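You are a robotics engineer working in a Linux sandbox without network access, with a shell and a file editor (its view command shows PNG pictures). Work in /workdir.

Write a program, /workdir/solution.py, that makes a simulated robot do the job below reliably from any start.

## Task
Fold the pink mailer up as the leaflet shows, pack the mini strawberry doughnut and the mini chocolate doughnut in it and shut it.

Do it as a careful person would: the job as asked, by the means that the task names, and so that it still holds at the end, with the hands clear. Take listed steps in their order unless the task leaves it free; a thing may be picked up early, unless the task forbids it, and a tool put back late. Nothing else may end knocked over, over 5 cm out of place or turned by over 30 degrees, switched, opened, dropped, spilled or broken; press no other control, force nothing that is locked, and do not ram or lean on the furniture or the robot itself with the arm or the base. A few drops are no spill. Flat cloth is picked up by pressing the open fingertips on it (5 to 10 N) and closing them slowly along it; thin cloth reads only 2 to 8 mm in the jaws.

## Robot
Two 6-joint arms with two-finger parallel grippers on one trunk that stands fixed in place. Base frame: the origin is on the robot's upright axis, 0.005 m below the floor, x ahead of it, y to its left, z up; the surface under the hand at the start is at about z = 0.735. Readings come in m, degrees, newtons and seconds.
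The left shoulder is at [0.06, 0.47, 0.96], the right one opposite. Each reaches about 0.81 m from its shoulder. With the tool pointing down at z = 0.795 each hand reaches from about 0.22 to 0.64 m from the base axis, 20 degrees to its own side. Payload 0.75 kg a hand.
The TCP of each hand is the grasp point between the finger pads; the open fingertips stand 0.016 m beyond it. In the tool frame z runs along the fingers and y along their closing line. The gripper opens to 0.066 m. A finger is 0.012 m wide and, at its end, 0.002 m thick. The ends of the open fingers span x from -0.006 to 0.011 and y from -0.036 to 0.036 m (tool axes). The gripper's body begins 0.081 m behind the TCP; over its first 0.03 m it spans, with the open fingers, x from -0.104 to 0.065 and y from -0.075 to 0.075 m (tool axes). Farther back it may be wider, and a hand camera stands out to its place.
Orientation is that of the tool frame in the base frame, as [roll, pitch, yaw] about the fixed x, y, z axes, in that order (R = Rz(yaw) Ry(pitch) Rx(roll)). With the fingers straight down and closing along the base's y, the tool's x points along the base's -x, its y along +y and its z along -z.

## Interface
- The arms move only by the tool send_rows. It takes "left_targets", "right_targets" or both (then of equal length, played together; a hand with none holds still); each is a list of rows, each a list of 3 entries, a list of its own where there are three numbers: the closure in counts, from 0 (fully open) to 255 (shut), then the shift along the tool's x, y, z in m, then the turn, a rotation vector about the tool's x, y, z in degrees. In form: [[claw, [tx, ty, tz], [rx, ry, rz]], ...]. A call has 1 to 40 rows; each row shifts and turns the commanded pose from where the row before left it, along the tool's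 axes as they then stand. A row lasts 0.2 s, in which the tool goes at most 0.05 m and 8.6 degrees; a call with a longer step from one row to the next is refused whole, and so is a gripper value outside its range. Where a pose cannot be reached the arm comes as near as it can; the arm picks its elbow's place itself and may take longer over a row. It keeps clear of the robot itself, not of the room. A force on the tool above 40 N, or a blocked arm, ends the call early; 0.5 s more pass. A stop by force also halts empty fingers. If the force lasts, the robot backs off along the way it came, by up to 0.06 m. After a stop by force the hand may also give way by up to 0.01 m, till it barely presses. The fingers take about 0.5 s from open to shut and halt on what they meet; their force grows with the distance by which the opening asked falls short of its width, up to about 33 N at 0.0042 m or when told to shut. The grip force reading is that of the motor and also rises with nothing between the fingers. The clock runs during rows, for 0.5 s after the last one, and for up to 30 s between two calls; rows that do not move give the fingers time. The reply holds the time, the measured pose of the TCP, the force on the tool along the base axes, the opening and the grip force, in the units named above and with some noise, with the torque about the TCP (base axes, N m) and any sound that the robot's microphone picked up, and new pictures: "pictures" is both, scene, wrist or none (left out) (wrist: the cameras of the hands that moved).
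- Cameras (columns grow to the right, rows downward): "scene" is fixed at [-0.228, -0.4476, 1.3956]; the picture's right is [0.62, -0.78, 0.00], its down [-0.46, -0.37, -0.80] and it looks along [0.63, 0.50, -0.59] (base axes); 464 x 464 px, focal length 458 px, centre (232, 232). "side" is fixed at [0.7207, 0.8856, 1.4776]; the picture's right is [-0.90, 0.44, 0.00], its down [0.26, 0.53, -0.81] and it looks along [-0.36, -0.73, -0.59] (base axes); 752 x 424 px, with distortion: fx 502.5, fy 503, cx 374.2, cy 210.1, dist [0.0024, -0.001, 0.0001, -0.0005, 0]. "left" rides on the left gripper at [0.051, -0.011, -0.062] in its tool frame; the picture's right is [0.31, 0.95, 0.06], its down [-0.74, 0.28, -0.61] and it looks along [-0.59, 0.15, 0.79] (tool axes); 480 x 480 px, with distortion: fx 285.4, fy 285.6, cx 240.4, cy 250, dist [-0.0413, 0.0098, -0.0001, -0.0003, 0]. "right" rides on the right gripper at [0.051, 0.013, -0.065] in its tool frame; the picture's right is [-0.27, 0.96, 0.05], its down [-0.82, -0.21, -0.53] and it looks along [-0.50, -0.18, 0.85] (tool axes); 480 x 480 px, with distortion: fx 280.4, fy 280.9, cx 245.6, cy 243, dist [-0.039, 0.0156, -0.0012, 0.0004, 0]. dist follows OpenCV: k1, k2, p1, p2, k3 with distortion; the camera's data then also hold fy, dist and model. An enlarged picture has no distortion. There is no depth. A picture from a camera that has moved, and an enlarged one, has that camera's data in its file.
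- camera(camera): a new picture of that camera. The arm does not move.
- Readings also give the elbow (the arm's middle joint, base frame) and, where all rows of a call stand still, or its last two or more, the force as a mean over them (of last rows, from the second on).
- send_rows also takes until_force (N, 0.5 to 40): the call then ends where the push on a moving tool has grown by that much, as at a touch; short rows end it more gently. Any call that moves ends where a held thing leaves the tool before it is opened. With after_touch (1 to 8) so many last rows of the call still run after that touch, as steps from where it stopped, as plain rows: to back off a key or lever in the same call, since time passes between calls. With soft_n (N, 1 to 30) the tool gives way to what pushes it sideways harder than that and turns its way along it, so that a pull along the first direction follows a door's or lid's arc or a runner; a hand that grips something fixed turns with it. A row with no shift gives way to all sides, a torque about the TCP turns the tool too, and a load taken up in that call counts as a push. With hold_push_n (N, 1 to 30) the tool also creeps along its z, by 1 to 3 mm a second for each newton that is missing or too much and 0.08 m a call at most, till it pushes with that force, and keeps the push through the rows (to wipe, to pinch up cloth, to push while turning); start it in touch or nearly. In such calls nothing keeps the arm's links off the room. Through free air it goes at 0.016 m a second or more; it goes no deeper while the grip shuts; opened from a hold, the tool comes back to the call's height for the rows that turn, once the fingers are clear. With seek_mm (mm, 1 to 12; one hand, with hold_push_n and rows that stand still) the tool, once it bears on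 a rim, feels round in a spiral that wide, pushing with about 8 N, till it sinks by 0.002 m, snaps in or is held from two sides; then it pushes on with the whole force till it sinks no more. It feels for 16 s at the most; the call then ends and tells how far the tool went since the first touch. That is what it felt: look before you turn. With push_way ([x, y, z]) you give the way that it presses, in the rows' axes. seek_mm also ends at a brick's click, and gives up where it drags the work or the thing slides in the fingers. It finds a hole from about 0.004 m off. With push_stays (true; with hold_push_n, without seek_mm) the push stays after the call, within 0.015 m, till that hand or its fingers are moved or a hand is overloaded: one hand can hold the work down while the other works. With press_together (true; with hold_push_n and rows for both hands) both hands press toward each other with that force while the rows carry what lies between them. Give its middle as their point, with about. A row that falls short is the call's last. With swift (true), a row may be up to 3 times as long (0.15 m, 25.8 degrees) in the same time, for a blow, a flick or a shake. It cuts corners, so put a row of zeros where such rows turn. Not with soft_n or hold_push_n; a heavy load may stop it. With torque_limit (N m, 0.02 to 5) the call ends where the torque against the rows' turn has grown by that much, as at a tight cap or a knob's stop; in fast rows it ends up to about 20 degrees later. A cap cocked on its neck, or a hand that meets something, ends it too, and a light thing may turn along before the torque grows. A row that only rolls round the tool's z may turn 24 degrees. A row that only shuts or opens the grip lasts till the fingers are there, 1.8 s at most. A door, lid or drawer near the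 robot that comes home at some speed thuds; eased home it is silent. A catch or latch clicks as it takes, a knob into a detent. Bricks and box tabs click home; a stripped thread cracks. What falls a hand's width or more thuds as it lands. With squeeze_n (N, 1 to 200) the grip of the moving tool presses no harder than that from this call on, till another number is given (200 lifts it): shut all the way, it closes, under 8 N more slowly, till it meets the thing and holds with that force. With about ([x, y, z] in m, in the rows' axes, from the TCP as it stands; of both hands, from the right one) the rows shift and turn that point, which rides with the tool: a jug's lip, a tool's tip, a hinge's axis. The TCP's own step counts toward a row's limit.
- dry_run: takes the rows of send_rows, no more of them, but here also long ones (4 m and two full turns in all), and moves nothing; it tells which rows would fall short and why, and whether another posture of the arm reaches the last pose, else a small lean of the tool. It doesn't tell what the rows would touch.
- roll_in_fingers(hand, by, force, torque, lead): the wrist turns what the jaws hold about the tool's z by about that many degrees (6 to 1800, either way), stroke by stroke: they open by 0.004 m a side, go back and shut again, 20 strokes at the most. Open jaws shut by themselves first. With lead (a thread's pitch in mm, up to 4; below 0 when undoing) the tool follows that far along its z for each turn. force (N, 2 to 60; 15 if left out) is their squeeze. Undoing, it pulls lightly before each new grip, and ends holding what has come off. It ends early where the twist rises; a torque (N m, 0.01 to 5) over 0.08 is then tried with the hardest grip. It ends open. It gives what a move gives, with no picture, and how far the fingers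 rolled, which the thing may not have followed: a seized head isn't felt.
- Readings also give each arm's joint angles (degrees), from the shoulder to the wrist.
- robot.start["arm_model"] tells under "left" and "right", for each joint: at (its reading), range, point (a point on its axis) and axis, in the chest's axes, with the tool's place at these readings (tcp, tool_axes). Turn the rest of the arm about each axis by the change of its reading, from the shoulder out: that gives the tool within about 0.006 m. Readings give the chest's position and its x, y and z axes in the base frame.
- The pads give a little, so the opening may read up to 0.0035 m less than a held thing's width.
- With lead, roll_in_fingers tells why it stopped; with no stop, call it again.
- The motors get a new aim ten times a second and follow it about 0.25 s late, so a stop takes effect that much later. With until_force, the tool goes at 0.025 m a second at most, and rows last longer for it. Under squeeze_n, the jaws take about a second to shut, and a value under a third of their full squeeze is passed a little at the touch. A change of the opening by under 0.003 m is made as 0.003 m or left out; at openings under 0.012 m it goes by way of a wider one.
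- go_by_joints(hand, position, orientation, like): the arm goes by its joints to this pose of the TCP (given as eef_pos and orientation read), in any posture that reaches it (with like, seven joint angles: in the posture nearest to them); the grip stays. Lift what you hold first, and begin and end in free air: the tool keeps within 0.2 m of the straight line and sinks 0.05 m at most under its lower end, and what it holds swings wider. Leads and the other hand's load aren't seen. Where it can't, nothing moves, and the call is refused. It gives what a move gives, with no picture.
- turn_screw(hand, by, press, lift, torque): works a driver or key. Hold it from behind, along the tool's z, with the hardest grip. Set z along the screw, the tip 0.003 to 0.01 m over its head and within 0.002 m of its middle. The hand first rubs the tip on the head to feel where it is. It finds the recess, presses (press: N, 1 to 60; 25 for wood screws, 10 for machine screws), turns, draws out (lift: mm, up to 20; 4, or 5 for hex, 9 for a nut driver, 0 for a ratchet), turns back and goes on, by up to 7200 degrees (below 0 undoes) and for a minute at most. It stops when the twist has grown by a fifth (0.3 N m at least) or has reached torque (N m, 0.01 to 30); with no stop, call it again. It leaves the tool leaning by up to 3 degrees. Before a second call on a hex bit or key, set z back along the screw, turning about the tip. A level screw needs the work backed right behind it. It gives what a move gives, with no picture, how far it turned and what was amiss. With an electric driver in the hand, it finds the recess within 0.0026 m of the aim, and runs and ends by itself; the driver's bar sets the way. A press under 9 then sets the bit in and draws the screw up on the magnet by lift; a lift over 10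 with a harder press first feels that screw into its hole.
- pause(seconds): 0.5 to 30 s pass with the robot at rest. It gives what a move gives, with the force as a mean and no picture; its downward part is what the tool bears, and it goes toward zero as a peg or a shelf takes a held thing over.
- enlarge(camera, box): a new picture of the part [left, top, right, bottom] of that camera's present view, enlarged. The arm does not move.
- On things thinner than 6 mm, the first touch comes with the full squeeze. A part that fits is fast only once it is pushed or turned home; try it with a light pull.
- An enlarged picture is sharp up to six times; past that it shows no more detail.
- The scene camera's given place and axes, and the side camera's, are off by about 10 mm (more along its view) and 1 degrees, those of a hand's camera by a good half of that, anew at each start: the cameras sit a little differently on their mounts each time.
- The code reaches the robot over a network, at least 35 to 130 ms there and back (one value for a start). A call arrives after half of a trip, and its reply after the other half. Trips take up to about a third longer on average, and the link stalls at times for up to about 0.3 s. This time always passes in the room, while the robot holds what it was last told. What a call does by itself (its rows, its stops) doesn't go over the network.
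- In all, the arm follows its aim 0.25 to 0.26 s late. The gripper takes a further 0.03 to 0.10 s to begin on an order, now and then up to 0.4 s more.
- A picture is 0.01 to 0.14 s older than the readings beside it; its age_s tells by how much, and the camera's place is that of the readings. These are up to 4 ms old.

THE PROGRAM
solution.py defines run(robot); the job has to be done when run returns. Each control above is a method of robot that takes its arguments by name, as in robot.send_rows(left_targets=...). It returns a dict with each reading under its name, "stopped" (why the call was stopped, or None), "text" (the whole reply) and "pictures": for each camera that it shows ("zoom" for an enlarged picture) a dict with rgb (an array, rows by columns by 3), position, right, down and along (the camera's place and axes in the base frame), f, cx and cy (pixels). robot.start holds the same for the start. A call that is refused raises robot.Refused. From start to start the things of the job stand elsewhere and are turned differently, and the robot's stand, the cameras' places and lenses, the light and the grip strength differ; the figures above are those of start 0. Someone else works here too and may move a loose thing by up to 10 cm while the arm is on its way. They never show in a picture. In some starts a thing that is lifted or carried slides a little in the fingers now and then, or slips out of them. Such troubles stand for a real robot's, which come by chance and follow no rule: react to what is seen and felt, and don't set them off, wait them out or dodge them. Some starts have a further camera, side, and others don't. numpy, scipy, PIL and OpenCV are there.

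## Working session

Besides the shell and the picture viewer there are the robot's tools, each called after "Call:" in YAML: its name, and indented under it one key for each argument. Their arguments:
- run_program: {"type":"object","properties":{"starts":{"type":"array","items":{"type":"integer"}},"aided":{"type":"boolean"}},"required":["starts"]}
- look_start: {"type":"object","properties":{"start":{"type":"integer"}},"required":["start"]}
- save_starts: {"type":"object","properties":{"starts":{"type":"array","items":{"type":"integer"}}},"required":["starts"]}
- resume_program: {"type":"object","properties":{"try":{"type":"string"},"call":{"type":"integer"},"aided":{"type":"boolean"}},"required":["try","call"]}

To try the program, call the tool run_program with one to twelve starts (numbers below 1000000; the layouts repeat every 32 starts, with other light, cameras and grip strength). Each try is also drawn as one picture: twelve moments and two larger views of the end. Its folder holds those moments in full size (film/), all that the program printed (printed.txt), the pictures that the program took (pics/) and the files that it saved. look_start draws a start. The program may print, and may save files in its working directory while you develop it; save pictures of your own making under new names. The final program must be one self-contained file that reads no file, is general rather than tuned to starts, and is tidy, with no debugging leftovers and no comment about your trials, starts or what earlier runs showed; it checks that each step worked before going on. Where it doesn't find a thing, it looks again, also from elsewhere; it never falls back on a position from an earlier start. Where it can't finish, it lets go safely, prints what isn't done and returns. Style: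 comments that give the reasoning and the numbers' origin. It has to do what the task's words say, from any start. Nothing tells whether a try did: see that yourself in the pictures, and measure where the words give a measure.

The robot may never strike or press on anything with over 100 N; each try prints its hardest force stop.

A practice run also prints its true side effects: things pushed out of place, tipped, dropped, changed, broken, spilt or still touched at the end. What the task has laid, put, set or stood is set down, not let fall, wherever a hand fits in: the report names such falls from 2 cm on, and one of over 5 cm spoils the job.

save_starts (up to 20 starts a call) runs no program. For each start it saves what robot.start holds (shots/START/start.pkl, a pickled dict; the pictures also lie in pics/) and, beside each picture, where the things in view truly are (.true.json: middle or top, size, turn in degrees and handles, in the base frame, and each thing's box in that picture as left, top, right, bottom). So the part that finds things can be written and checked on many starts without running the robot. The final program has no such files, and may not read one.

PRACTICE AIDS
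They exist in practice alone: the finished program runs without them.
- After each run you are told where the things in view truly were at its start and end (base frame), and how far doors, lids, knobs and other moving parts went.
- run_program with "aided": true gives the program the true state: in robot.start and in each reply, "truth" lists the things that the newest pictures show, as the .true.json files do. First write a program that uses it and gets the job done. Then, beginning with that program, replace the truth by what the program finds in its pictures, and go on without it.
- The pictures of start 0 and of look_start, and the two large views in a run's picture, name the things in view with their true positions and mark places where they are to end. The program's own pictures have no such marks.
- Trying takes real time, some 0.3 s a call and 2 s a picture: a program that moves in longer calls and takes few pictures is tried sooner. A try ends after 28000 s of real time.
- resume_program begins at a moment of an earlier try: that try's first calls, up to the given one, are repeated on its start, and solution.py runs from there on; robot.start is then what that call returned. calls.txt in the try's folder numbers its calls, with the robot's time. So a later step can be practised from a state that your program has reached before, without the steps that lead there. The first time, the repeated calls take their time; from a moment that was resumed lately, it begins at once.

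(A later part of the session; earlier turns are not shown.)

```bash
cd /workdir && cat src/d_sight.py src/e_find.py
```

```text
# ---------------------------------------------------------------- seeing

DARK = 48  # the robot is darker than this in every channel
# Colours are sorted into cells by the logarithms of red over green, of blue over green, and of green.
COLOUR_CELLS, FIRST_CELL, CELL_SIZE = (40, 40, 26), vec(-0.4, -1, 2.5), vec(0.04, 0.04, 0.125)


def sample(image, pixels, outside=0.0):
    """The image's values at an array (1-D or 2-D) of pixel positions."""
    grid = np.asarray(pixels, np.float32)
    values = cv2.remap(image, grid.reshape(-1, grid.shape[-2], 2), None, cv2.INTER_LINEAR, borderValue=outside)
    return values.reshape(grid.shape[:-1] + image.shape[2:])


def shades(rgb):
    red, green, blue = np.moveaxis(np.log(rgb), -1, 0)
    return np.stack([red - green, blue - green, green], -1)


def colour_bins(rgb):
    cells = ((shades(rgb) - FIRST_CELL) / CELL_SIZE).astype(int)
    return np.ravel_multi_index(np.moveaxis(cells, -1, 0), COLOUR_CELLS, mode="clip")


class View:
    """One picture of a hand camera."""

    def __init__(self, arm, reply):
        picture = reply["pictures"][arm.name]
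        self.arm, self.q = arm, arm.read(reply)
        axes = np.column_stack([picture[k] for k in ("right", "down", "along")])
        self.mount = arm.tcp(self.q).inverse() * Pose(1e3 * np.array(picture["position"]), axes)
        self.nudge = np.zeros(6)  # lets the view be matched on its own while the arm's errors are unknown
        self.focal = vec(picture["f"], picture.get("fy", picture["f"]))
        self.centre = vec(picture["cx"], picture["cy"]) - 0.5
        self.distortion = picture.get("dist", np.zeros(5))[:4]
        self.rgb = cv2.GaussianBlur(picture["rgb"].astype(np.float32), (0, 0), 0.8) + 4
        # Cut edges of the card are dark too, but thinner than any part of the robot.
        dark = cv2.morphologyEx((self.rgb.max(2) < DARK).astype(np.uint8), cv2.MORPH_OPEN, np.ones((5, 5)))
        self.open = 1 - cv2.dilate(dark | self.plate(), np.ones((5, 5))).astype(np.float32)
        self.colours = colour_bins(self.rgb)
        self.pink = None if arm.palette is None else arm.palette[self.colours]

    def pose(self):
        return self.arm.true_tcp(self.q) * self.mount * small_motion(self.arm.camera_error + self.nudge)

    def plate(self):
        """The pixels that the robot's plate may hide, which is too light to be told by its colour."""
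        camera, (rows, columns) = self.pose(), np.indices(self.rgb.shape[:2], np.float32)
        rays = np.dstack([(np.dstack([columns, rows]) - self.centre) / self.focal, np.ones_like(rows)]) @ camera.r.T
        run = rays[..., 0] / np.maximum(-rays[..., 2], 1e-3)
        ahead = np.minimum(*[run * max(camera.p[2] - z, 0) for z in (PLATE_LOW, PLATE_TOP)])
        return camera.p[0] + ahead < PLATE_FRONT + 12

    def project(self, points):
        return self.pixels(self.pose().inverse()(points))

    def pixels(self, seen):
        """Pixel positions of points given in the camera's axes."""
        k1, k2, p1, p2 = self.distortion
        x, y = (np.clip(seen[..., i] / np.maximum(seen[..., 2], 1), -20, 20) for i in (0, 1))
        rr = np.minimum(x * x + y * y, 3)
        gain = 1 + k1 * rr + k2 * rr * rr + 2 * (p1 * y + p2 * x)
        return np.stack([x * gain + p2 * rr, y * gain + p1 * rr], -1) * self.focal + self.centre


def edge_samples():
    """Points every 4 mm along the panels' outlines: their panel, place and outward direction."""
    rows = []
    for k, panel in enumerate(PANELS.values()):
        corners = np.array(panel.outline, np.float32)
        sense = np.sign(cv2.contourArea(corners, oriented=True))
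        for a, b in zip(corners, np.roll(corners, -1, 0)):
            count, (du, dv) = int(np.linalg.norm(b - a) / 4), sense * unit(b - a)
            rows += [(k, *(a + (b - a) * (i + 0.5) / count), 0, dv, -du, 0) for i in range(count)]
    rows = np.array(rows)
    return rows[:, 0].astype(int), rows[:, 1:4], rows[:, 4:]


def panel_chart():
    """For each square millimetre of the flat blank, the number of its panel."""
    chart = np.full((600, 600), -1, np.int32)
    for k, panel in enumerate(PANELS.values()):
        cv2.fillPoly(chart, [np.rint(np.array(panel.outline) + 300).astype(np.int32)], k)
    return chart.T


EDGE_PANEL, EDGE_POINT, EDGE_OUT = edge_samples()
CHART = panel_chart()
Edges = namedtuple("Edges", "panel point pixel normal")


def panels_seen(mailer, view):
    """The panels' turns and shifts in the camera's axes, as arrays."""
    camera = view.pose().inverse()
    poses = mailer.panel_poses().values()
    return camera.r @ np.array([pose.r for pose in poses]), camera([pose.p for pose in poses])


def placed(turns, shifts, panel, point):
    return np.einsum("nij,nj->ni", turns[panel], point) + shifts[panel]


def first_hit(turns, eyes, faces, rays):
    """The number of the panel that each ray meets first, or -1."""
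    local = rays @ turns
    depth = (faces - eyes[:, 2])[:, None] / (local[..., 2] + 1e-9)
    cell = np.clip(eyes[:, None, :2] + depth[..., None] * local[..., :2] + 300.5, 0, 599).astype(int)
    met = (CHART[cell[..., 0], cell[..., 1]] == np.arange(len(turns))[:, None]) & (depth > 0)
    return np.where(met.any(0), np.where(met, depth, np.inf).argmin(0), -1)


def expected_edges(mailer, view, inner):
    """The mailer's outline as it should show in the view; with `inner`, also edges before other panels."""
    turns, shifts = panels_seen(mailer, view)
    eyes = -np.einsum("nji,nj->ni", turns, shifts)
    faces = CARD * (eyes[:, 2] > CARD / 2)
    point = EDGE_POINT + faces[EDGE_PANEL, None] * Z
    seen = placed(turns, shifts, EDGE_PANEL, point)
    pixel = view.pixels(seen)
    along, out = (view.pixels(placed(turns, shifts, EDGE_PANEL, point + step)) - pixel
                  for step in (np.cross(Z, EDGE_OUT), EDGE_OUT))
    normal = along[:, ::-1] * (1, -1) / (np.linalg.norm(along, axis=1)[:, None] + 1e-9)
    normal *= np.sign((normal * out).sum(1))[:, None]
    rays, aside = seen / np.maximum(seen[:, 2:], 1), np.pad(normal / view.focal, ((0, 0), (0, 1)))
    shows = first_hit(turns, eyes, faces, rays - 3 * aside) == EDGE_PANEL
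    beyond = first_hit(turns, eyes, faces, rays + 4 * aside)
    flush = np.abs((turns[beyond, :, 2] * turns[EDGE_PANEL, :, 2]).sum(1)) > 0.9
    shows &= (beyond < 0) | (inner & ~flush)
    shows &= (seen[:, 2] > 40) & (sample(view.open, pixel) > 0.99)
    return Edges(EDGE_PANEL[shows], point[shows], pixel[shows], normal[shows])


def find_edges(view, edges, reach):
    """How far (px) along its normal each edge is found from where it was expected, and its contrast (0: not found)."""
    if not len(edges.panel):
        return np.zeros((2, 0))
    step = 0.25 if reach < 6 else 1.0
    offsets = np.arange(-reach - 3, reach + 3.01, step)
    line = edges.pixel[:, None] + edges.normal[:, None] * offsets[:, None]
    if reach < 6:
        rgb = sample(view.rgb, line)
        slope = np.linalg.norm(gaussian_filter1d(rgb, 0.7 / step, axis=1, order=1), axis=2) / step
        strength = slope / (np.linalg.norm(rgb, axis=2).max(1)[:, None] + 1)
        by_card = sum(sample(view.pink, line + beside * edges.normal[:, None]) for beside in (-2.5, 2.5)) > 0.3
    else:
        strength = -gaussian_filter1d(sample(view.pink, line), 2, axis=1, order=1) / 3
        by_card = True
    peak = (strength >= np.roll(strength, 1, 1)) & (strength >= np.roll(strength, -1, 1)) & (strength > 0.03)
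    merit = strength * (1 - 0.4 * np.abs(offsets) / reach) * (peak & by_card & (np.abs(offsets) <= reach))
    found, contrast = offsets[merit.argmax(1)], merit.max(1)
    for beside in (-3, 3):
        contrast *= sample(view.open, edges.pixel + edges.normal * (found + beside)[:, None]) > 0.99
    return found, contrast


def match(mailer, view, reach):
    """The edges that are found, with the pixels at which they are."""
    edges = expected_edges(mailer, view, inner=reach < 6)
    found, contrast = find_edges(view, edges, reach)
    edges = edges._replace(pixel=edges.pixel + edges.normal * found[:, None])
    return Edges(*(column[contrast > 0] for column in edges))


def misfit(mailer, view, edges):
    seen = placed(*panels_seen(mailer, view), edges.panel, edges.point)
    return ((view.pixels(seen) - edges.pixel) * edges.normal).sum(1)


def support(mailer, views):
    """The share of the expected outline that is found where it should be."""
    contrast = np.concatenate([find_edges(view, expected_edges(mailer, view, False), 2)[1] for view in views])
    return (contrast > 0).sum() / (len(contrast) + 10)


def scan(mailer, views, name, expected):
    """Sets a crease to the angle at which the edges off its line show best, preferring the expected angle a little.

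    A contrast of 0.1 is a clear edge; grain and print give about a third of that by chance.
    """
    def evidence(angle):
        mailer.angles[name], total = angle, -abs(angle - expected) / 6
        for view in views:
            edges = expected_edges(mailer, view, True)
            off_line = np.abs((edges.point - (*panel.pivot, 0)) @ np.cross(panel.axis, Z)) > 1
            total += (np.minimum(find_edges(view, edges, 2)[1] / 0.1, 1) - 0.35) @ off_line
        return total

    panel = PANELS[name]
    mailer.angles[name] = max([mailer.angles[name], *np.arange(-6.0, 120, 3)], key=evidence)


class Unknown:
    """An entry of an array or a dict that a fit may change, and by about how much."""

    def __init__(self, holder, key, spread):
        self.holder, self.key, self.spread, self.expected = holder, key, spread, holder[key]

    def add(self, change):
        self.holder[self.key] += change * self.spread

    def stray(self):
        return (self.holder[self.key] - self.expected) / self.spread


def unknowns(array, *spreads):
    return [Unknown(array, i, spread) for i, spread in enumerate(spreads) if spread]


def adjust(mailer, matches, free, noise, rounds=3):
    """Robust Gauss-Newton steps that lay the model on the matched edges; `noise` is in pixels."""
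    def errors():
        return np.concatenate([misfit(mailer, view, edges) for view, edges in matches.items()]) / noise

    for _ in range(rounds):
        error, columns = errors(), []
        for unknown in free:
            unknown.add(1e-3)
            columns.append((errors() - error) / 1e-3)
            unknown.add(-1e-3)
        slopes, stray = np.array(columns), vec(*[unknown.stray() for unknown in free])
        change = np.zeros(len(free))
        for _ in range(8):
            # Neighbouring samples err alike, so each counts for a fifth.
            weighted = slopes * 0.2 / (1 + (error + change @ slopes)**2)
            change = -np.linalg.solve(weighted @ slopes.T + np.eye(len(free)), weighted @ error + stray)
        for unknown, amount in zip(free, change):
            unknown.add(amount)


def fit(mailer, views, free, reaches):
    """Matches and adjusts in turn, each time looking less far from the model's edges."""
    for reach in reaches:
        matches = {view: match(mailer, view, reach) for view in views}
        adjust(mailer, matches, free, reach / 5, rounds=1)
    return matches


def covers(mailer, views, shrink=1):
    """For each view the mask of the pixels that the model covers, made smaller by `shrink`."""
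    poses = mailer.panel_poses()
    corners = [poses[name]([(u, v, CARD / 2) for u, v in panel.outline]) for name, panel in PANELS.items()]
    ends, corners = np.cumsum([len(c) for c in corners])[:-1], np.vstack(corners)
    for view in views:
        mask = np.zeros(view.open[::shrink, ::shrink].shape, np.uint8)
        for polygon in np.split((16 / shrink * view.project(corners)).astype(np.int32), ends):
            cv2.fillPoly(mask, [polygon], 1, shift=4)
        yield view, mask


def overlap(mailer, views):
    """How many more pink pixels than others the model covers, at a quarter of the resolution."""
    return sum((mask * (2 * view.pink[::4, ::4] - 1) * view.open[::4, ::4]).sum()
               for view, mask in covers(mailer, views, 4))


def set_palette(views, palette):
    views[0].arm.palette = palette.astype(np.float32)
    for view in views:
        view.pink = view.arm.palette[view.colours]


def guess_palette(views, shadow):
    """A first idea of the mailer's colours in one camera's pictures, whatever their colour cast.

    The brightest of the near greys is the leaflet's paper. The card is a good half as bright
    in green, and has 30 % more red and 9 % more blue to it. It may be darker by the logarithm `shadow`.
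    """
    def near(colours, wanted, hue, darker):
        return (np.linalg.norm((colours - wanted)[:, :2], axis=1) < hue) & (colours[:, 2] > wanted[2] - darker)

    def typical(colours, guess):
        return np.median(np.vstack([colours, guess]), axis=0)

    colours, grey = shades(np.vstack([view.rgb[view.open > 0] for view in views])), vec(0.02, -0.09, 5)
    greys = colours[near(colours, grey, 0.22, 1.2)]
    card = typical(greys[np.argsort(greys[:, 2])[-len(colours) // 25:]], grey) + (0.26, 0.085, -0.42)
    for hue in (0.1, 0.06):
        card = typical(colours[near(colours, card, hue, 0.3)], card)
    cells = FIRST_CELL + CELL_SIZE * (np.argwhere(np.ones(COLOUR_CELLS)) + 0.5)
    set_palette(views, near(cells, card, 0.12, shadow))


def update_palette(views):
    card, room = (gaussian_filter(counts.reshape(COLOUR_CELLS), (1, 1, 0.5)).ravel()
                  for counts in views[0].arm.colour_counts)
    set_palette(views, card / (card + room + 1e-5 * card.sum() + 1e-9))


def on_and_beside(mailer, views, margin):
    """For each view the pixels that lie on the mailer, and those beside it, by a margin in pixels."""
    patch = np.ones((2 * margin + 1, 2 * margin + 1))
    for view, mask in covers(mailer, views):
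        yield view, cv2.erode(mask, patch) * view.open > 0, cv2.dilate(mask, patch) == 0


def learn_palette(mailer, views):
    """Learns from one camera's views of the flat blank which colours are the mailer's."""
    card, room = views[0].arm.colour_counts = np.zeros((2, np.prod(COLOUR_CELLS)))
    for view, on, beside in on_and_beside(mailer, views, 12):
        lit = view.rgb[on]
        # Panels that stand up later get less light, and show a deeper pink.
        for shade, depth in product(np.linspace(-1.3, 0.1, 12), (0, 0.2, 0.4)):
            shaded = lit * np.exp(shade * vec(1 - depth, 1, 1))
            card += np.bincount(colour_bins(shaded), minlength=card.size) * np.exp(3 * shade) / 6
        room += np.bincount(view.colours[beside], minlength=room.size)
    update_palette(views)


def extend_palette(mailer, views):
    """Adds the colours that the panels show as they stand now: turned from the light, they are darker than foreseen."""
    for view, *parts in on_and_beside(mailer, views, 4):
        for counts, part in zip(view.arm.colour_counts, parts):
            counts += np.bincount(view.colours[part], minlength=counts.size)
        update_palette([view])


def climb(mailer, views, free):
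    """Changes one unknown at a time, in ever smaller steps, as long as the overlap grows."""
    best = overlap(mailer, views)
    for step in (1, 0.5, 0.25, 0.12):
        before = -np.inf
        while best > before:
            before = best
            for unknown in free:
                for change in (step, -step):
                    unknown.add(change)
                    score = overlap(mailer, views)
                    if score > best + 2:
                        best = score
                        break
                    unknown.add(-change)
    return best


# ---------------------------------------------------------------- finding the things

def pinkest_point(views, table):
    """The middle of the largest pink area on the table."""
    grid = table_grid((400, 0, table), (320, 600), 10)
    pink = cv2.GaussianBlur(from_above(views, grid, lambda view: view.pink), (0, 0), 7)
    return grid.reshape(-1, 3)[pink.argmax()]


def table_grid(centre, half, cell):
    xs, ys = (np.arange(-h, h + cell / 2, cell) for h in half)
    return np.stack(np.meshgrid(xs, ys, [0.0], indexing="ij"), -1)[:, :, 0] + centre


def from_above(views, grid, measure):
    """The mean over the views of an image that is made of each, at the grid's points; 0 where none sees them."""
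    total, weight = 0, 1e-3
    for view in views:
        pixels = view.project(grid)
        shows = sample(view.open, pixels) > 0.99
        total, weight = total + shows * sample(measure(view), pixels), weight + shows
    return (total / weight).astype(np.float32)


def cover_pink(views, table):
    """The flat blank at the place where it covers the most pink."""
    middle, tries = pinkest_point(views, table), []
    # The robot's plate may hide the near part of the blank, so it is also looked for 90 mm nearer.
    for yaw, nearer in product(range(-150, 181, 30), (0, 90)):
        mailer = Mailer((*middle - nearer * X - turn(Z, yaw) @ BLANK_MIDDLE, yaw))
        tries.append((climb(mailer, views, unknowns(mailer.place, 30, 30, 0, 12)), mailer))
    mailer = max(tries, key=lambda t: t[0])[1]
    mailer.place[3] = (mailer.place[3] + 180) % 360 - 180
    return mailer


def find_blank(views, table):
    """The flat blank, to a centimetre or two. A table may have the card's hue, so several shadow depths are tried."""
    for shadow in (0.45, 0.2, 0.8):
        for arm in dict.fromkeys(view.arm for view in views):
            guess_palette([view for view in views if view.arm is arm], shadow)
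        mailer = cover_pink(views, table)
        for view in views:
            align(mailer, view)
        if np.mean([support(mailer, [view]) for view in views]) > 0.5:
            return mailer
        for view in views:
            view.nudge[:] = 0
    raise Trouble("the flat blank is not found")


def align(mailer, view, reaches=(45, 35, 25, 15, 8, 4, 3)):
    """Nudges one view until the blank shows where it is thought to lie."""
    return fit(mailer, [view], unknowns(view.nudge, 15, 15, 15, 4, 4, 4), reaches)


def calibrate(mailer, views):
    """Finds the arms' errors and the blank's place from views of it; tells how many served each arm at least.

    The spreads follow the robot's description: the hands lie some mm and 2 to 6 degrees from
    where they are read, their cameras about 5 mm and half a degree from where they are given.
    """
    arms, matches = dict.fromkeys(view.arm for view in views), {}
    for view in views:
        align(mailer, view)
    for arm in arms:
        learn_palette(mailer, [view for view in views if view.arm is arm])
    for view in views:
        found = align(mailer, view, (25, 15, 8, 4, 3))
        if support(mailer, [view]) > 0.7:
            matches.update(found)
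        view.nudge[:] = 0
    sightings = min(sum(view.arm is arm for view in matches) for arm in arms)
    if sightings < 4:
        raise Trouble("the flat blank is not seen well enough")
    free = unknowns(mailer.place, 30, 30, 15, 10)
    for arm in arms:
        for errors, spreads in ((arm.q_error, np.radians([0.7, 0.7, 0.7, 2, 1.3, 2])), (arm.base_error, (3, 3, 3)),
                                (arm.camera_error, (4, 4, 8, 0.4, 0.4, 0.4))):
            errors[:] = 0
            free += unknowns(errors, *spreads)
    for noise in (10, 2, 0.5):
        adjust(mailer, matches, free, noise, rounds=2)
    # One place explains all the views only if nobody has moved the blank between them.
    if sum(np.median(np.abs(misfit(mailer, view, edges))) > 1.5 for view, edges in matches.items()) > 2:
        raise Trouble("the views of the blank do not agree")
    for arm in arms:
        learn_palette(mailer, [view for view in matches if view.arm is arm])
    return sightings


def refit(mailer, views, unsure):
    """Lays the model on the views, where it was or else up to 100 mm away. Tells whether it fits."""
    def settle(shift, spread):
        trial = Mailer(mailer.place + (*shift, 0, 0))
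        trial.angles.update(mailer.angles)
        loose = unknowns(trial.place, spread, spread, 0, spread / 3) + [Unknown(trial.angles, k, 20) for k in unsure]
        firm = [Unknown(trial.angles, k, 3) for k in PANELS if k != "floor" and k not in unsure]
        firm += unknowns(trial.rock, 0, 0, 0.75, 1.5, 1.5)
        climb(trial, views, loose)
        fit(trial, views, loose + firm, (14, 10, 7, 4, 3))
        for name in unsure:
            scan(trial, views, name, mailer.angles[name])
        fit(trial, views, loose + firm, (4, 3, 2))
        return support(trial, views), trial

    tries = [settle((0, 0), 10)]
    if tries[0][0] < 0.6:
        tries += [settle(80 * turn(Z, angle)[:2, 0], 30) for angle in range(0, 360, 60)]
    share, best = max(tries, key=lambda t: t[0])
    refit.share = share
    if share < 0.5:
        return False
    mailer.place[:] = best.place
    mailer.angles.update(best.angles)
    if share > 0.7:
        extend_palette(best, views)
    return True


def yellowness(view):
    red, green, blue = view.rgb.transpose(2, 0, 1)
    return np.minimum(red, 1.25 * green) - blue


def whiteness(view):
    darker = view.rgb[..., :2].min(2)
    return np.clip((darker - 85) / 60, 0, 1) * (1 - view.pink)


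def find_leaflet(mailer, views):
    """The frame of the leaflet's foot, x into it: a white band 420 mm long with the table before and beside it."""
    middle, best = mailer.frame()(BLANK_MIDDLE), (0.25, None)
    table = from_above(views, table_grid(middle, (700, 700), 5), whiteness)
    for yaw in range(-50, 51, 2):
        frame = Pose(middle, turn(Z, yaw))
        grid = frame(table_grid((310, 0, 0), (190, 500), 5))
        white = sample(table, (grid - middle + 700)[..., 1::-1] / 5)
        band, patch = cv2.blur(white, (84, 3)), cv2.blur(white, (6, 3))
        beside = np.roll(patch, 49, 1) + np.roll(patch, -49, 1)
        score = (band - np.roll(band, 3, 0) - 0.25 * beside)[3:, 49:-49]
        if score.max() > best[0]:
            best = score.max(), Pose(grid[3:, 49:-49].reshape(-1, 3)[score.argmax()], frame.r) * Pose(-7.5 * X)
    if not best[1]:
        raise Trouble("the leaflet is not found")
    return best[1]


def find_table_sides(views, leaflet):
    """Where the table ends to the right and to the left, along the leaflet's y: two steps in hue, 800 mm apart."""
    grid = leaflet(table_grid((-170, 0, 0), (160, 600), 4))
    bare = from_above(views, grid, lambda view: 1 - view.pink) > 0.7
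    hue = np.dstack([from_above(views, grid, lambda view: np.log(view.rgb[..., c] / view.rgb[..., 1])) for c in (0, 2)])
    ys = np.linspace(-600, 600, bare.shape[1])
    alike = np.linalg.norm(hue - np.median(hue[bare & (np.abs(ys) < 290)], axis=0), axis=2) < 0.15
    rise = gaussian_filter1d((alike & bare).sum(0) / (bare.sum(0) + 1), 3, order=1)
    right = ys[np.argmax(rise[:-200] - rise[200:])]
    return right, right + 800


def doughnut_spots(mailer, views, leaflet):
    """Yellow spots of a doughnut's size on the table round the mailer, the clearest first."""
    cell, middle = 4, mailer.frame()(BLANK_MIDDLE)
    grid = table_grid((450, 0, middle[2] + 20), (300, 600), cell)
    yellow = cv2.morphologyEx(from_above(views, grid, yellowness), cv2.MORPH_CLOSE, np.ones((4, 4)))
    yellow = cv2.GaussianBlur(yellow, (0, 0), 8 / cell)
    around = [np.roll(yellow, np.rint(48 / cell * turn(Z, a)[:2, 0]).astype(int), (0, 1)) for a in range(0, 360, 30)]
    score = yellow - np.sort(around, 0)[-2]
    score[np.linalg.norm(grid - middle, axis=2) > 540] = 0
    if mailer.angles["front"] > 45:
        score[(np.abs(mailer.frame().inverse()(grid))[..., :2] < (FLOOR_U, FLOOR_V)).all(2)] = 0
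    behind = leaflet.inverse()(grid)
    score[(behind[..., 0] > 0) & (np.abs(behind[..., 1]) < 210 + behind[..., 0])] = 0
    peaks = (score == cv2.dilate(score, np.ones((15, 15)))) & (score > 8)
    return [spot - 20 * Z for spot in grid[peaks][np.argsort(-score[peaks])]]


Doughnut = namedtuple("Doughnut", "p yaw")  # the middle of its foot, and the way to a flat side of its pack


def warmth(red, green, blue):
    return red - blue


def lack_of_blue(red, green, blue):
    """Tells dough and chocolate from the card, however dark it is in the box."""
    return 100 * np.log(green / blue)


def paleness(red, green, blue):
    return np.log(blue**2 / red)


def measure_doughnut(views, near, cue=warmth, least=0.3):
    """The doughnut within 30 mm of a point, from close views; None if no rim shows as clearly as `least` (of 1).

    Seen from above it is a disc of 25 mm radius, 18 mm over the table. The pale corners
    of its square pack stand out from it, 5 mm lower, to a radius of 35 mm.
    """
    def seen(points, measure):
        return np.mean([sample(measure(*view.rgb.transpose(2, 0, 1)), view.project(points)) for view in views], axis=0)

    grid = table_grid(near + 18 * Z, (60, 60), 1)
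    slopes = np.stack(np.gradient(cv2.GaussianBlur(seen(grid, cue), (0, 0), 1)), -1)
    slopes /= np.linalg.norm(slopes, axis=2, keepdims=True) + 4
    offset = table_grid((0, 0, 0), (30, 30), 1)[..., :2].astype(np.float32)
    radius = np.linalg.norm(offset, axis=2, keepdims=True) + 1e-9
    ring = np.exp(-0.5 * (radius - 24.5)**2)
    score = -cv2.matchTemplate(slopes, ring * offset / radius, cv2.TM_CCORR) / ring.sum()
    centre = grid[30:-30, 30:-30].reshape(-1, 3)[score.argmax()]
    spokes = centre - 5 * Z + np.array([[turn(Z, a)[:, 0] * r for r in range(29, 42)] for a in range(0, 360, 3)])
    pale = seen(spokes, paleness)
    corner = np.clip(pale[:, :5].mean(1) - pale[:, -4:].mean(1), 0, 0.5).reshape(4, -1).mean(0)
    yaw = 45 + 3.0 * gaussian_filter1d(corner, 2, mode="wrap").argmax()
    return Doughnut(centre - 18 * Z, yaw) if score.max() > least else None
```

```bash
cd /workdir && timeout 560 dev/p32; dev/final && wc solution.py && grep -nE "note|log\(|pickle|open\(|print\(" solution.py | grep -v "np.log" ; python3 -m pyflakes solution.py 2>&1 | head; mkdir -p keep/src079 && cp src/*.py keep/src079/
```

```text
3 [354 -45] -1 [396 -195]>[580 -220] s [330 315]>[330 390] BRINK13
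5 [360 -45] -1 s [501 -188]>[580 -180] BRINK12 BRINK16
14 [360 -45] 1 [479 36]>[580 100] s BRINK17
18 [360 -30] -1 [414 118]>[500 160] s [387 -396]>[440 -400] BRINK15
22 [360  0] 1 [418 84]>[580 160] s [313 -335]>[310 -430] BRINK23
28 [366 -45] -1 [507 100]>[510 140] [533 -326]>[550 -340] s BRINK25 BRINK27
29 [360 -30] -1 s [602 64]>[420 180] BRINK17
30 [360 -30] 1 [488 95]>[580 150] s BRINK20
  2118  12326 100438 solution.py
1871:                print("Trying again:", trouble)
1902:                print("Looking again:", trouble)
2116:        print(f"Stopped: {trouble}. Not done: {', '.join(name for name, _ in steps)}.")
python3.13: No module named pyflakes
```

Call:
run_program:
  starts: [224,231,232,235,236,240,243,244,245,250,253,255]

```text
start 224: the program ran to its end; ended at 1719 s after 870 calls; force stops 0; side effects: none; picture: runs/079_start224/film.png
truly, at the start (base frame, m): pink mailer middle [0.35, -0.071, 0.738], turned -124.0 degrees; mini strawberry doughnut middle [0.587, 0.073, 0.751], turned 103.0 degrees; pink mailer inside top [0.353, -0.073, 0.739], turned -124.0 degrees; mini chocolate doughnut middle [0.308, -0.31, 0.751], turned -119.0 degrees; pink mailer left front ear middle [0.344, 0.066, 0.738], turned to -0.0 degrees (shut 90.0, open 0.0); pink mailer left outer wall middle [0.422, 0.036, 0.738], turned to -0.0 degrees (shut 90.0, open 0.0); pink mailer right back ear middle [0.355, -0.208, 0.738], turned to 0.0 degrees (shut 90.0, open 0.0); pink mailer left wall top middle [0.444, 0.068, 0.738], turned to -0.0 degrees (shut 90.0, open 0.0); pink mailer front wall middle [0.281, -0.025, 0.738], turned to -0.0 degrees (shut 90.0, open 0.0); pink mailer right wall top middle [0.256, -0.21, 0.738], turned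 to -0.0 degrees (shut 90.0, open 0.0); pink mailer right outer wall middle [0.278, -0.178, 0.738], turned to -0.0 degrees (shut 90.0, open 0.0); pink mailer right inner wall middle [0.235, -0.242, 0.738], turned to -0.0 degrees (shut 90.0, open 0.0); pink mailer left inner wall middle [0.465, 0.1, 0.738], turned to -0.0 degrees (shut 90.0, open 0.0); pink mailer right lid wing middle [0.425, -0.252, 0.738], turned to 0.0 degrees (shut 90.0, open 0.0); pink mailer left back ear middle [0.479, -0.025, 0.738], turned to 0.0 degrees (shut 90.0, open 0.0); pink mailer back wall middle [0.419, -0.117, 0.738], turned to -0.0 degrees (shut 90.0, open 0.0)
truly, at the end (base frame, m): pink mailer middle [0.36, 0.004, 0.738], turned -88.0 degrees; pink mailer inside top [0.364, 0.005, 0.739], turned -88.0 degrees; mini chocolate doughnut middle [0.364, -0.036, 0.754], turned -89.0 degrees; pink mailer left wall top middle [0.357, 0.095, 0.808], turned to 94.8 degrees (shut 90.0, open 0.0); pink mailer right wall top middle [0.364, -0.086, 0.808], turned to 94.7 degrees (shut 90.0, open 0.0); pink mailer left outer wall middle [0.357, 0.098, 0.773], turned to 89.6 degrees (shut 90.0, open 0.0); pink mailer left lid wing middle [0.36, 0.081, 0.781], turned to 101.2 degrees (shut 90.0, open 0.0); pink mailer left inner wall middle [0.357, 0.091, 0.774], turned to 84.6 degrees (shut 90.0, open 0.0); pink mailer left front ear middle [0.33, 0.093, 0.772], turned to 89.4 degrees (shut 90.0, open 0.0); pink mailer left back ear middle [0.383, 0.095, 0.771], turned to 89.4 degrees (shut 90.0, open 0.0); pink mailer right outer wall middle [0.364, -0.089, 0.773], turned to 89.6 degrees (shut 90.0, open 0.0); pink mailer right lid wing middle [0.366, -0.073, 0.781], turned to 100.0 degrees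 (shut 90.0, open 0.0); pink mailer right front ear middle [0.337, -0.087, 0.772], turned to 89.4 degrees (shut 90.0, open 0.0); pink mailer right inner wall middle [0.364, -0.082, 0.774], turned to 84.7 degrees (shut 90.0, open 0.0); pink mailer right back ear middle [0.39, -0.085, 0.771], turned to 89.4 degrees (shut 90.0, open 0.0); pink mailer lid middle [0.361, 0.004, 0.807], turned to 91.5 degrees (shut 90.0, open 0.0)
truly, parts that move: pink mailer left front ear turns from 90 (shut) to 0 (open) degrees: -0 at the start, -0.8 to 170.2 on the way, 89.4 at the end; pink mailer left outer wall turns from 90 (shut) to 0 (open) degrees: -0 at the start, -0 to 90.8 on the way, 89.6 at the end; pink mailer right back ear turns from 90 (shut) to 0 (open) degrees: 0 at the start, -2.3 to 150.4 on the way, 89.4 at the end; pink mailer left wall top turns from 90 (shut) to 0 (open) degrees: -0 at the start, -0 to 99.1 on the way, 94.8 at the end; pink mailer front wall turns from 90 (shut) to 0 (open) degrees: -0 at the start, -0 to 134.9 on the way, 89.3 at the end; pink mailer right wall top turns from 90 (shut) to 0 (open) degrees: -0 at the start, -0.1 to 98.9 on the way, 94.7 at the end; pink mailer right outer wall turns from 90 (shut) to 0 (open) degrees: -0 at the start, -0 to 90.5 on the way, 89.6 at the end; pink mailer right inner wall turns from 90 (shut) to 0 (open) degrees: -0 at the start, -0 to 108.1 on the way, 84.7 at the end
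Trying again: a doughnut has been moved

start 231: the program ran to its end; ended at 1353 s after 650 calls; force stops 0; side effects: none; picture: runs/079_start231/film.png
truly, at the start (base frame, m): pink mailer middle [0.278, 0.076, 0.722], turned -84.0 degrees; mini strawberry doughnut middle [0.412, 0.283, 0.735], turned -161.0 degrees; pink mailer inside top [0.282, 0.077, 0.724], turned -84.0 degrees; mini chocolate doughnut middle [0.473, -0.208, 0.735], turned -158.0 degrees; pink mailer right outer wall middle [0.291, -0.052, 0.722], turned to -0.0 degrees (shut 90.0, open 0.0); pink mailer right wall top middle [0.295, -0.091, 0.722], turned to -0.0 degrees (shut 90.0, open 0.0); pink mailer right front ear middle [0.208, -0.042, 0.722], turned to -0.0 degrees (shut 90.0, open 0.0); pink mailer right inner wall middle [0.299, -0.128, 0.722], turned to -0.0 degrees (shut 90.0, open 0.0); pink mailer right back ear middle [0.37, -0.026, 0.722], turned to 0.0 degrees (shut 90.0, open 0.0); pink mailer front wall middle [0.196, 0.068, 0.722], turned to -0.0 degrees (shut 90.0, open 0.0); pink mailer back wall middle [0.361, 0.085, 0.722], turned to -0.0 degrees (shut 90.0, open 0.0); pink mailer right lid wing middle [0.451, -0.015, 0.722], turned to 0.0 degrees (shut 90.0, open 0.0); pink mailer lid middle [0.442, 0.093, 0.722], turned to -0.0 degrees (shut 90.0, open 0.0); pink mailer left back ear middle [0.348, 0.195, 0.722], turned to 0.0 degrees (shut 90.0, open 0.0); pink mailer left outer wall middle [0.265, 0.205, 0.722], turned to -0.0 degrees (shut 90.0, open 0.0); pink mailer left wall top middle [0.262, 0.243, 0.722], turned to -0.0 degrees (shut 90.0, open 0.0)
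truly, at the end (base frame, m): pink mailer middle [0.366, 0.01, 0.722], turned -92.0 degrees; mini strawberry doughnut middle [0.368, 0.05, 0.738], turned 178.0 degrees; mini chocolate doughnut middle [0.367, -0.025, 0.738], turned -3.0 degrees; pink mailer right wall top middle [0.363, -0.08, 0.793], turned to 94.8 degrees (shut 90.0, open 0.0); pink mailer left wall top middle [0.368, 0.101, 0.793], turned to 94.0 degrees (shut 90.0, open 0.0); pink mailer right outer wall middle [0.363, -0.083, 0.758], turned to 89.6 degrees (shut 90.0, open 0.0); pink mailer right lid wing middle [0.366, -0.067, 0.766], turned to 101.1 degrees (shut 90.0, open 0.0); pink mailer right inner wall middle [0.363, -0.076, 0.758], turned to 84.6 degrees (shut 90.0, open 0.0); pink mailer right front ear middle [0.336, -0.079, 0.756], turned to 89.4 degrees (shut 90.0, open 0.0); pink mailer left outer wall middle [0.369, 0.104, 0.758], turned to 89.6 degrees (shut 90.0, open 0.0); pink mailer right back ear middle [0.389, -0.08, 0.756], turned to 89.4 degrees (shut 90.0, open 0.0); pink mailer left lid wing middle [0.371, 0.088, 0.766], turned to 100.8 degrees (shut 90.0, open 0.0); pink mailer left front ear middle [0.341, 0.101, 0.756], turned to 89.4 degrees (shut 90.0, open 0.0); pink mailer left inner wall middle [0.368, 0.097, 0.758], turned to 85.4 degrees (shut 90.0, open 0.0); pink mailer left back ear middle [0.394, 0.1, 0.756], turned to 89.4 degrees (shut 90.0, open 0.0); pink mailer lid middle [0.366, 0.01, 0.791], turned to 91.5 degrees (shut 90.0, open 0.0)
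truly, parts that move: pink mailer right outer wall turns from 90 (shut) to 0 (open) degrees: -0 at the start, -0 to 90.6 on the way, 89.6 at the end; pink mailer right wall top turns from 90 (shut) to 0 (open) degrees: -0 at the start, -0 to 99.2 on the way, 94.8 at the end; pink mailer right front ear turns from 90 (shut) to 0 (open) degrees: -0 at the start, -1.2 to 168.1 on the way, 89.4 at the end; pink mailer right inner wall turns from 90 (shut) to 0 (open) degrees: -0 at the start, -0 to 108.2 on the way, 84.6 at the end; pink mailer right back ear turns from 90 (shut) to 0 (open) degrees: 0 at the start, -2.8 to 154.2 on the way, 89.4 at the end; pink mailer front wall turns from 90 (shut) to 0 (open) degrees: -0 at the start, -0 to 135.3 on the way, 89.3 at the end; pink mailer back wall turns from 90 (shut) to 0 (open) degrees: -0 at the start, -0 to 136.6 on the way, 91.1 at the end; pink mailer right lid wing turns from 90 (shut) to 0 (open) degrees: 0 at the start, -3.8 to 172 on the way, 101.1 at the end

start 232: the program ran to its end; ended at 1354 s after 657 calls; force stops 0; side effects: none; picture: runs/079_start232/film.png
truly, at the start (base frame, m): pink mailer middle [0.291, 0.038, 0.726], turned -82.0 degrees; mini strawberry doughnut middle [0.428, -0.237, 0.739], turned 24.0 degrees; pink mailer inside top [0.295, 0.039, 0.728], turned -82.0 degrees; mini chocolate doughnut middle [0.403, 0.265, 0.739], turned -175.0 degrees; pink mailer right inner wall middle [0.319, -0.166, 0.726], turned to -0.0 degrees (shut 90.0, open 0.0); pink mailer right wall top middle [0.314, -0.128, 0.726], turned to -0.0 degrees (shut 90.0, open 0.0); pink mailer right back ear middle [0.387, -0.06, 0.726], turned to 0.0 degrees (shut 90.0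, open 0.0); pink mailer right outer wall middle [0.309, -0.09, 0.726], turned to -0.0 degrees (shut 90.0, open 0.0); pink mailer right lid wing middle [0.468, -0.046, 0.726], turned to 0.0 degrees (shut 90.0, open 0.0); pink mailer right front ear middle [0.226, -0.083, 0.726], turned to -0.0 degrees (shut 90.0, open 0.0); pink mailer left back ear middle [0.356, 0.159, 0.726], turned to 0.0 degrees (shut 90.0, open 0.0); pink mailer left outer wall middle [0.273, 0.166, 0.726], turned to -0.0 degrees (shut 90.0, open 0.0); pink mailer back wall middle [0.373, 0.05, 0.726], turned to -0.0 degrees (shut 90.0, open 0.0); pink mailer left wall top middle [0.268, 0.204, 0.726], turned to -0.0 degrees (shut 90.0, open 0.0); pink mailer left inner wall middle [0.263, 0.242, 0.726], turned to -0.0 degrees (shut 90.0, open 0.0); pink mailer lid middle [0.454, 0.061, 0.726], turned to -0.0 degrees (shut 90.0, open 0.0)
truly, at the end (base frame, m): pink mailer middle [0.358, 0.033, 0.726], turned -87.0 degrees; mini strawberry doughnut middle [0.363, -0.006, 0.742], turned 91.0 degrees; pink mailer inside top [0.362, 0.033, 0.728], turned -87.0 degrees; mini chocolate doughnut middle [0.354, 0.066, 0.742], turned -175.0 degrees; pink mailer right wall top middle [0.362, -0.057, 0.797], turned to 94.7 degrees (shut 90.0, open 0.0); pink mailer left wall top middle [0.353, 0.123, 0.797], turned to 94.8 degrees (shut 90.0, open 0.0); pink mailer right outer wall middle [0.363, -0.06, 0.762], turned to 89.6 degrees (shut 90.0, open 0.0); pink mailer right lid wing middle [0.364, -0.044, 0.77], turned to 99.3 degrees (shut 90.0, open 0.0); pink mailer right front ear middle [0.335, -0.058, 0.76], turned to 89.4 degrees (shut 90.0, open 0.0); pink mailer left outer wall middle [0.353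, 0.126, 0.762], turned to 89.6 degrees (shut 90.0, open 0.0); pink mailer right inner wall middle [0.362, -0.053, 0.762], turned to 84.7 degrees (shut 90.0, open 0.0); pink mailer left lid wing middle [0.356, 0.11, 0.77], turned to 101.2 degrees (shut 90.0, open 0.0); pink mailer left inner wall middle [0.353, 0.119, 0.762], turned to 84.6 degrees (shut 90.0, open 0.0); pink mailer right back ear middle [0.388, -0.055, 0.76], turned to 89.4 degrees (shut 90.0, open 0.0); pink mailer left front ear middle [0.326, 0.122, 0.76], turned to 89.4 degrees (shut 90.0, open 0.0); pink mailer left back ear middle [0.379, 0.124, 0.76], turned to 89.4 degrees (shut 90.0, open 0.0)
truly, parts that move: pink mailer right inner wall turns from 90 (shut) to 0 (open) degrees: -0 at the start, -0 to 99.5 on the way, 84.7 at the end; pink mailer right wall top turns from 90 (shut) to 0 (open) degrees: -0 at the start, -0 to 99.5 on the way, 94.7 at the end; pink mailer right back ear turns from 90 (shut) to 0 (open) degrees: 0 at the start, -2.4 to 151.5 on the way, 89.4 at the end; pink mailer right outer wall turns from 90 (shut) to 0 (open) degrees: -0 at the start, -0 to 90.4 on the way, 89.6 at the end; pink mailer right lid wing turns from 90 (shut) to 0 (open) degrees: 0 at the start, -14.7 to 168.9 on the way, 99.3 at the end; pink mailer right front ear turns from 90 (shut) to 0 (open) degrees: -0 at the start, -0.6 to 159.8 on the way, 89.4 at the end; pink mailer left back ear turns from 90 (shut) to 0 (open) degrees: 0 at the start, -2.4 to 152.4 on the way, 89.4 at the end; pink mailer left outer wall turns from 90 (shut) to 0 (open) degrees: -0 at the start, -0 to 90.6 on the way, 89.6 at the end

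start 235: the program ran to its end; ended at 1596 s after 791 calls; force stops 0; side effects: none; picture: runs/079_start235/film.png
truly, at the start (base frame, m): pink mailer middle [0.353, -0.076, 0.74], turned -115.0 degrees; mini strawberry doughnut middle [0.578, -0.342, 0.753], turned -99.0 degrees; pink mailer inside top [0.356, -0.078, 0.741], turned -115.0 degrees; mini chocolate doughnut middle [0.568, 0.105, 0.753], turned -85.0 degrees; pink mailer right back ear middle [0.38, -0.211, 0.74], turned to 0.0 degrees (shut 90.0, open 0.0); pink mailer right outer wall middle [0.298, -0.193, 0.74], turned to -0.0 degrees (shut 90.0, open 0.0); pink mailer right wall top middle [0.282, -0.228, 0.74], turned to -0.0 degrees (shut 90.0, open 0.0); pink mailer right lid wing middle [0.455, -0.243, 0.74], turned to 0.0 degrees (shut 90.0, open 0.0); pink mailer right inner wall middle [0.266, -0.262, 0.74], turned to -0.0 degrees (shut 90.0, open 0.0); pink mailer back wall middle [0.428, -0.111, 0.74], turned to -0.0 degrees (shut 90.0, open 0.0); pink mailer right front ear middle [0.232, -0.142, 0.74], turned to -0.0 degrees (shut 90.0, open 0.0); pink mailer lid middle [0.502, -0.146, 0.74], turned to -0.0 degrees (shut 90.0, open 0.0); pink mailer front wall middle [0.278, -0.041, 0.74], turned to -0.0 degrees (shut 90.0, open 0.0); pink mailer tuck flap middle [0.572, -0.178, 0.74], turned to -0.0 degrees (shut 90.0, open 0.0); pink mailer left front ear middle [0.326, 0.059, 0.74], turned to -0.0 degrees (shut 90.0, open 0.0); pink mailer left back ear middle [0.473, -0.01, 0.74], turned to 0.0 degrees (shut 90.0, open 0.0)
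truly, at the end (base frame, m): pink mailer middle [0.36, -0.032, 0.74], turned -88.0 degrees; mini strawberry doughnut middle [0.364, -0.072, 0.756], turned -93.0 degrees; pink mailer inside top [0.364, -0.032, 0.741], turned -88.0 degrees; mini chocolate doughnut middle [0.361, 0.01, 0.756], turned -87.0 degrees; pink mailer left wall top middle [0.357, 0.058, 0.81], turned to 94.8 degrees (shut 90.0, open 0.0); pink mailer right wall top middle [0.363, -0.122, 0.811], turned to 91.4 degrees (shut 90.0, open 0.0); pink mailer left outer wall middle [0.357, 0.062, 0.775], turned to 89.6 degrees (shut 90.0, open 0.0); pink mailer left lid wing middle [0.36, 0.045, 0.783], turned to 101.1 degrees (shut 90.0, open 0.0); pink mailer left inner wall middle [0.357, 0.054, 0.776], turned to 84.6 degrees (shut 90.0, open 0.0); pink mailer left front ear middle [0.33, 0.057, 0.774], turned to 89.4 degrees (shut 90.0, open 0.0); pink mailer right outer wall middle [0.363, -0.125, 0.775], turned to 89.6 degrees (shut 90.0, open 0.0); pink mailer left back ear middle [0.383, 0.059, 0.773], turned to 89.4 degrees (shut 90.0, open 0.0); pink mailer right lid wing middle [0.365, -0.109, 0.783], turned to 100.2 degrees (shut 90.0, open 0.0); pink mailer right front ear middle [0.336, -0.123, 0.774], turned to 89.4 degrees (shut 90.0, open 0.0); pink mailer right inner wall middle [0.363, -0.118, 0.776], turned to 88.0 degrees (shut 90.0, open 0.0); pink mailer right back ear middle [0.389, -0.121, 0.773], turned to 89.4 degrees (shut 90.0, open 0.0)
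truly, parts that move: pink mailer right back ear turns from 90 (shut) to 0 (open) degrees: 0 at the start, -4.2 to 153.5 on the way, 89.4 at the end; pink mailer right outer wall turns from 90 (shut) to 0 (open) degrees: -0 at the start, -0 to 90.6 on the way, 89.6 at the end; pink mailer right wall top turns from 90 (shut) to 0 (open) degrees: -0 at the start, -0.1 to 99.5 on the way, 91.4 at the end; pink mailer right lid wing turns from 90 (shut) to 0 (open) degrees: 0 at the start, -14.7 to 170.6 on the way, 100.2 at the end; pink mailer right inner wall turns from 90 (shut) to 0 (open) degrees: -0 at the start, -0 to 108.8 on the way, 88 at the end; pink mailer back wall turns from 90 (shut) to 0 (open) degrees: -0 at the start, -0 to 137.1 on the way, 91.1 at the end; pink mailer right front ear turns from 90 (shut) to 0 (open) degrees: -0 at the start, -0.7 to 162.6 on the way, 89.4 at the end; pink mailer lid turns from 90 (shut) to 0 (open) degrees: -0 at the start, -3 to 91.5 on the way, 91.5 at the end
Trying again: a doughnut has been moved

start 236: the program ran to its end; ended at 1359 s after 656 calls; force stops 0; side effects: none; picture: runs/079_start236/film.png
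truly, at the start (base frame, m): pink mailer middle [0.35, -0.019, 0.74], turned -85.0 degrees; mini strawberry doughnut middle [0.432, 0.297, 0.753], turned 89.0 degrees; pink mailer inside top [0.354, -0.019, 0.741], turned -85.0 degrees; mini chocolate doughnut middle [0.451, -0.253, 0.753], turned 1.0 degrees; pink mailer left wall top middle [0.336, 0.148, 0.74], turned to -0.0 degrees (shut 90.0, open 0.0); pink mailer left outer wall middle [0.339, 0.11, 0.74], turned to -0.0 degrees (shut 90.0, open 0.0); pink mailer left inner wall middle [0.333, 0.186, 0.74], turned to -0.0 degrees (shut 90.0, open 0.0); pink mailer left front ear middle [0.26, 0.085, 0.74], turned to -0.0 degrees (shut 90.0, open 0.0); pink mailer left back ear middle [0.422, 0.098, 0.74], turned to 0.0 degrees (shut 90.0, open 0.0); pink mailer front wall middle [0.267, -0.026, 0.74], turned to -0.0 degrees (shut 90.0, open 0.0); pink mailer back wall middle [0.433, -0.012, 0.74], turned to -0.0 degrees (shut 90.0, open 0.0); pink mailer left lid wing middle [0.504, 0.102, 0.74], turned to 0.0 degrees (shut 90.0, open 0.0); pink mailer right outer wall middle [0.36, -0.148, 0.74], turned to -0.0 degrees (shut 90.0, open 0.0); pink mailer right front ear middle [0.278, -0.136, 0.74], turned to -0.0 degrees (shut 90.0, open 0.0); pink mailer right wall top middle [0.363, -0.186, 0.74], turned to -0.0 degrees (shut 90.0, open 0.0); pink mailer right inner wall middle [0.366, -0.224, 0.74], turned to -0.0 degrees (shut 90.0, open 0.0)
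truly, at the end (base frame, m): pink mailer middle [0.372, -0.033, 0.74], turned -93.0 degrees; mini strawberry doughnut middle [0.378, 0.006, 0.756], turned 86.0 degrees; pink mailer inside top [0.376, -0.033, 0.741], turned -93.0 degrees; mini chocolate doughnut middle [0.37, -0.071, 0.756], turned -5.0 degrees; pink mailer right wall top middle [0.368, -0.123, 0.811], turned to 94.8 degrees (shut 90.0, open 0.0); pink mailer left wall top middle [0.376, 0.057, 0.811], turned to 94.7 degrees (shut 90.0, open 0.0); pink mailer right outer wall middle [0.368, -0.127, 0.776], turned to 89.6 degrees (shut 90.0, open 0.0); pink mailer right lid wing middle [0.371, -0.11, 0.784], turned to 101.1 degrees (shut 90.0, open 0.0); pink mailer right inner wall middle [0.368, -0.119, 0.776], turned to 84.6 degrees (shut 90.0, open 0.0); pink mailer right front ear middle [0.341, -0.122, 0.774], turned to 89.4 degrees (shut 90.0, open 0.0); pink mailer left outer wall middle [0.376, 0.06, 0.776], turned to 89.6 degrees (shut 90.0, open 0.0); pink mailer right back ear middle [0.394, -0.124, 0.773], turned to 89.4 degrees (shut 90.0, open 0.0); pink mailer left lid wing middle [0.378, 0.045, 0.783], turned to 99.0 degrees (shut 90.0, open 0.0); pink mailer left front ear middle [0.349, 0.058, 0.774], turned to 89.4 degrees (shut 90.0, open 0.0); pink mailer left inner wall middle [0.376, 0.053, 0.776], turned to 84.7 degrees (shut 90.0, open 0.0); pink mailer left back ear middle [0.402, 0.056, 0.773], turned to 89.4 degrees (shut 90.0, open 0.0)
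truly, parts that move: pink mailer left wall top turns from 90 (shut) to 0 (open) degrees: -0 at the start, -0 to 99.5 on the way, 94.7 at the end; pink mailer left outer wall turns from 90 (shut) to 0 (open) degrees: -0 at the start, -0 to 90.6 on the way, 89.6 at the end; pink mailer left inner wall turns from 90 (shut) to 0 (open) degrees: -0 at the start, -0 to 99.7 on the way, 84.7 at the end; pink mailer left front ear turns from 90 (shut) to 0 (open) degrees: -0 at the start, -0.1 to 159.1 on the way, 89.4 at the end; pink mailer left back ear turns from 90 (shut) to 0 (open) degrees: 0 at the start, -2.8 to 156 on the way, 89.4 at the end; pink mailer front wall turns from 90 (shut) to 0 (open) degrees: -0 at the start, -0 to 135.1 on the way, 89.3 at the end; pink mailer back wall turns from 90 (shut) to 0 (open) degrees: -0 at the start, -0 to 136.3 on the way, 91.1 at the end; pink mailer left lid wing turns from 90 (shut) to 0 (open) degrees: 0 at the start, -14.7 to 168.7 on the way, 99 at the end

start 240: the program ran to its end; ended at 1336 s after 653 calls; force stops 0; side effects: none; picture: runs/079_start240/film.png
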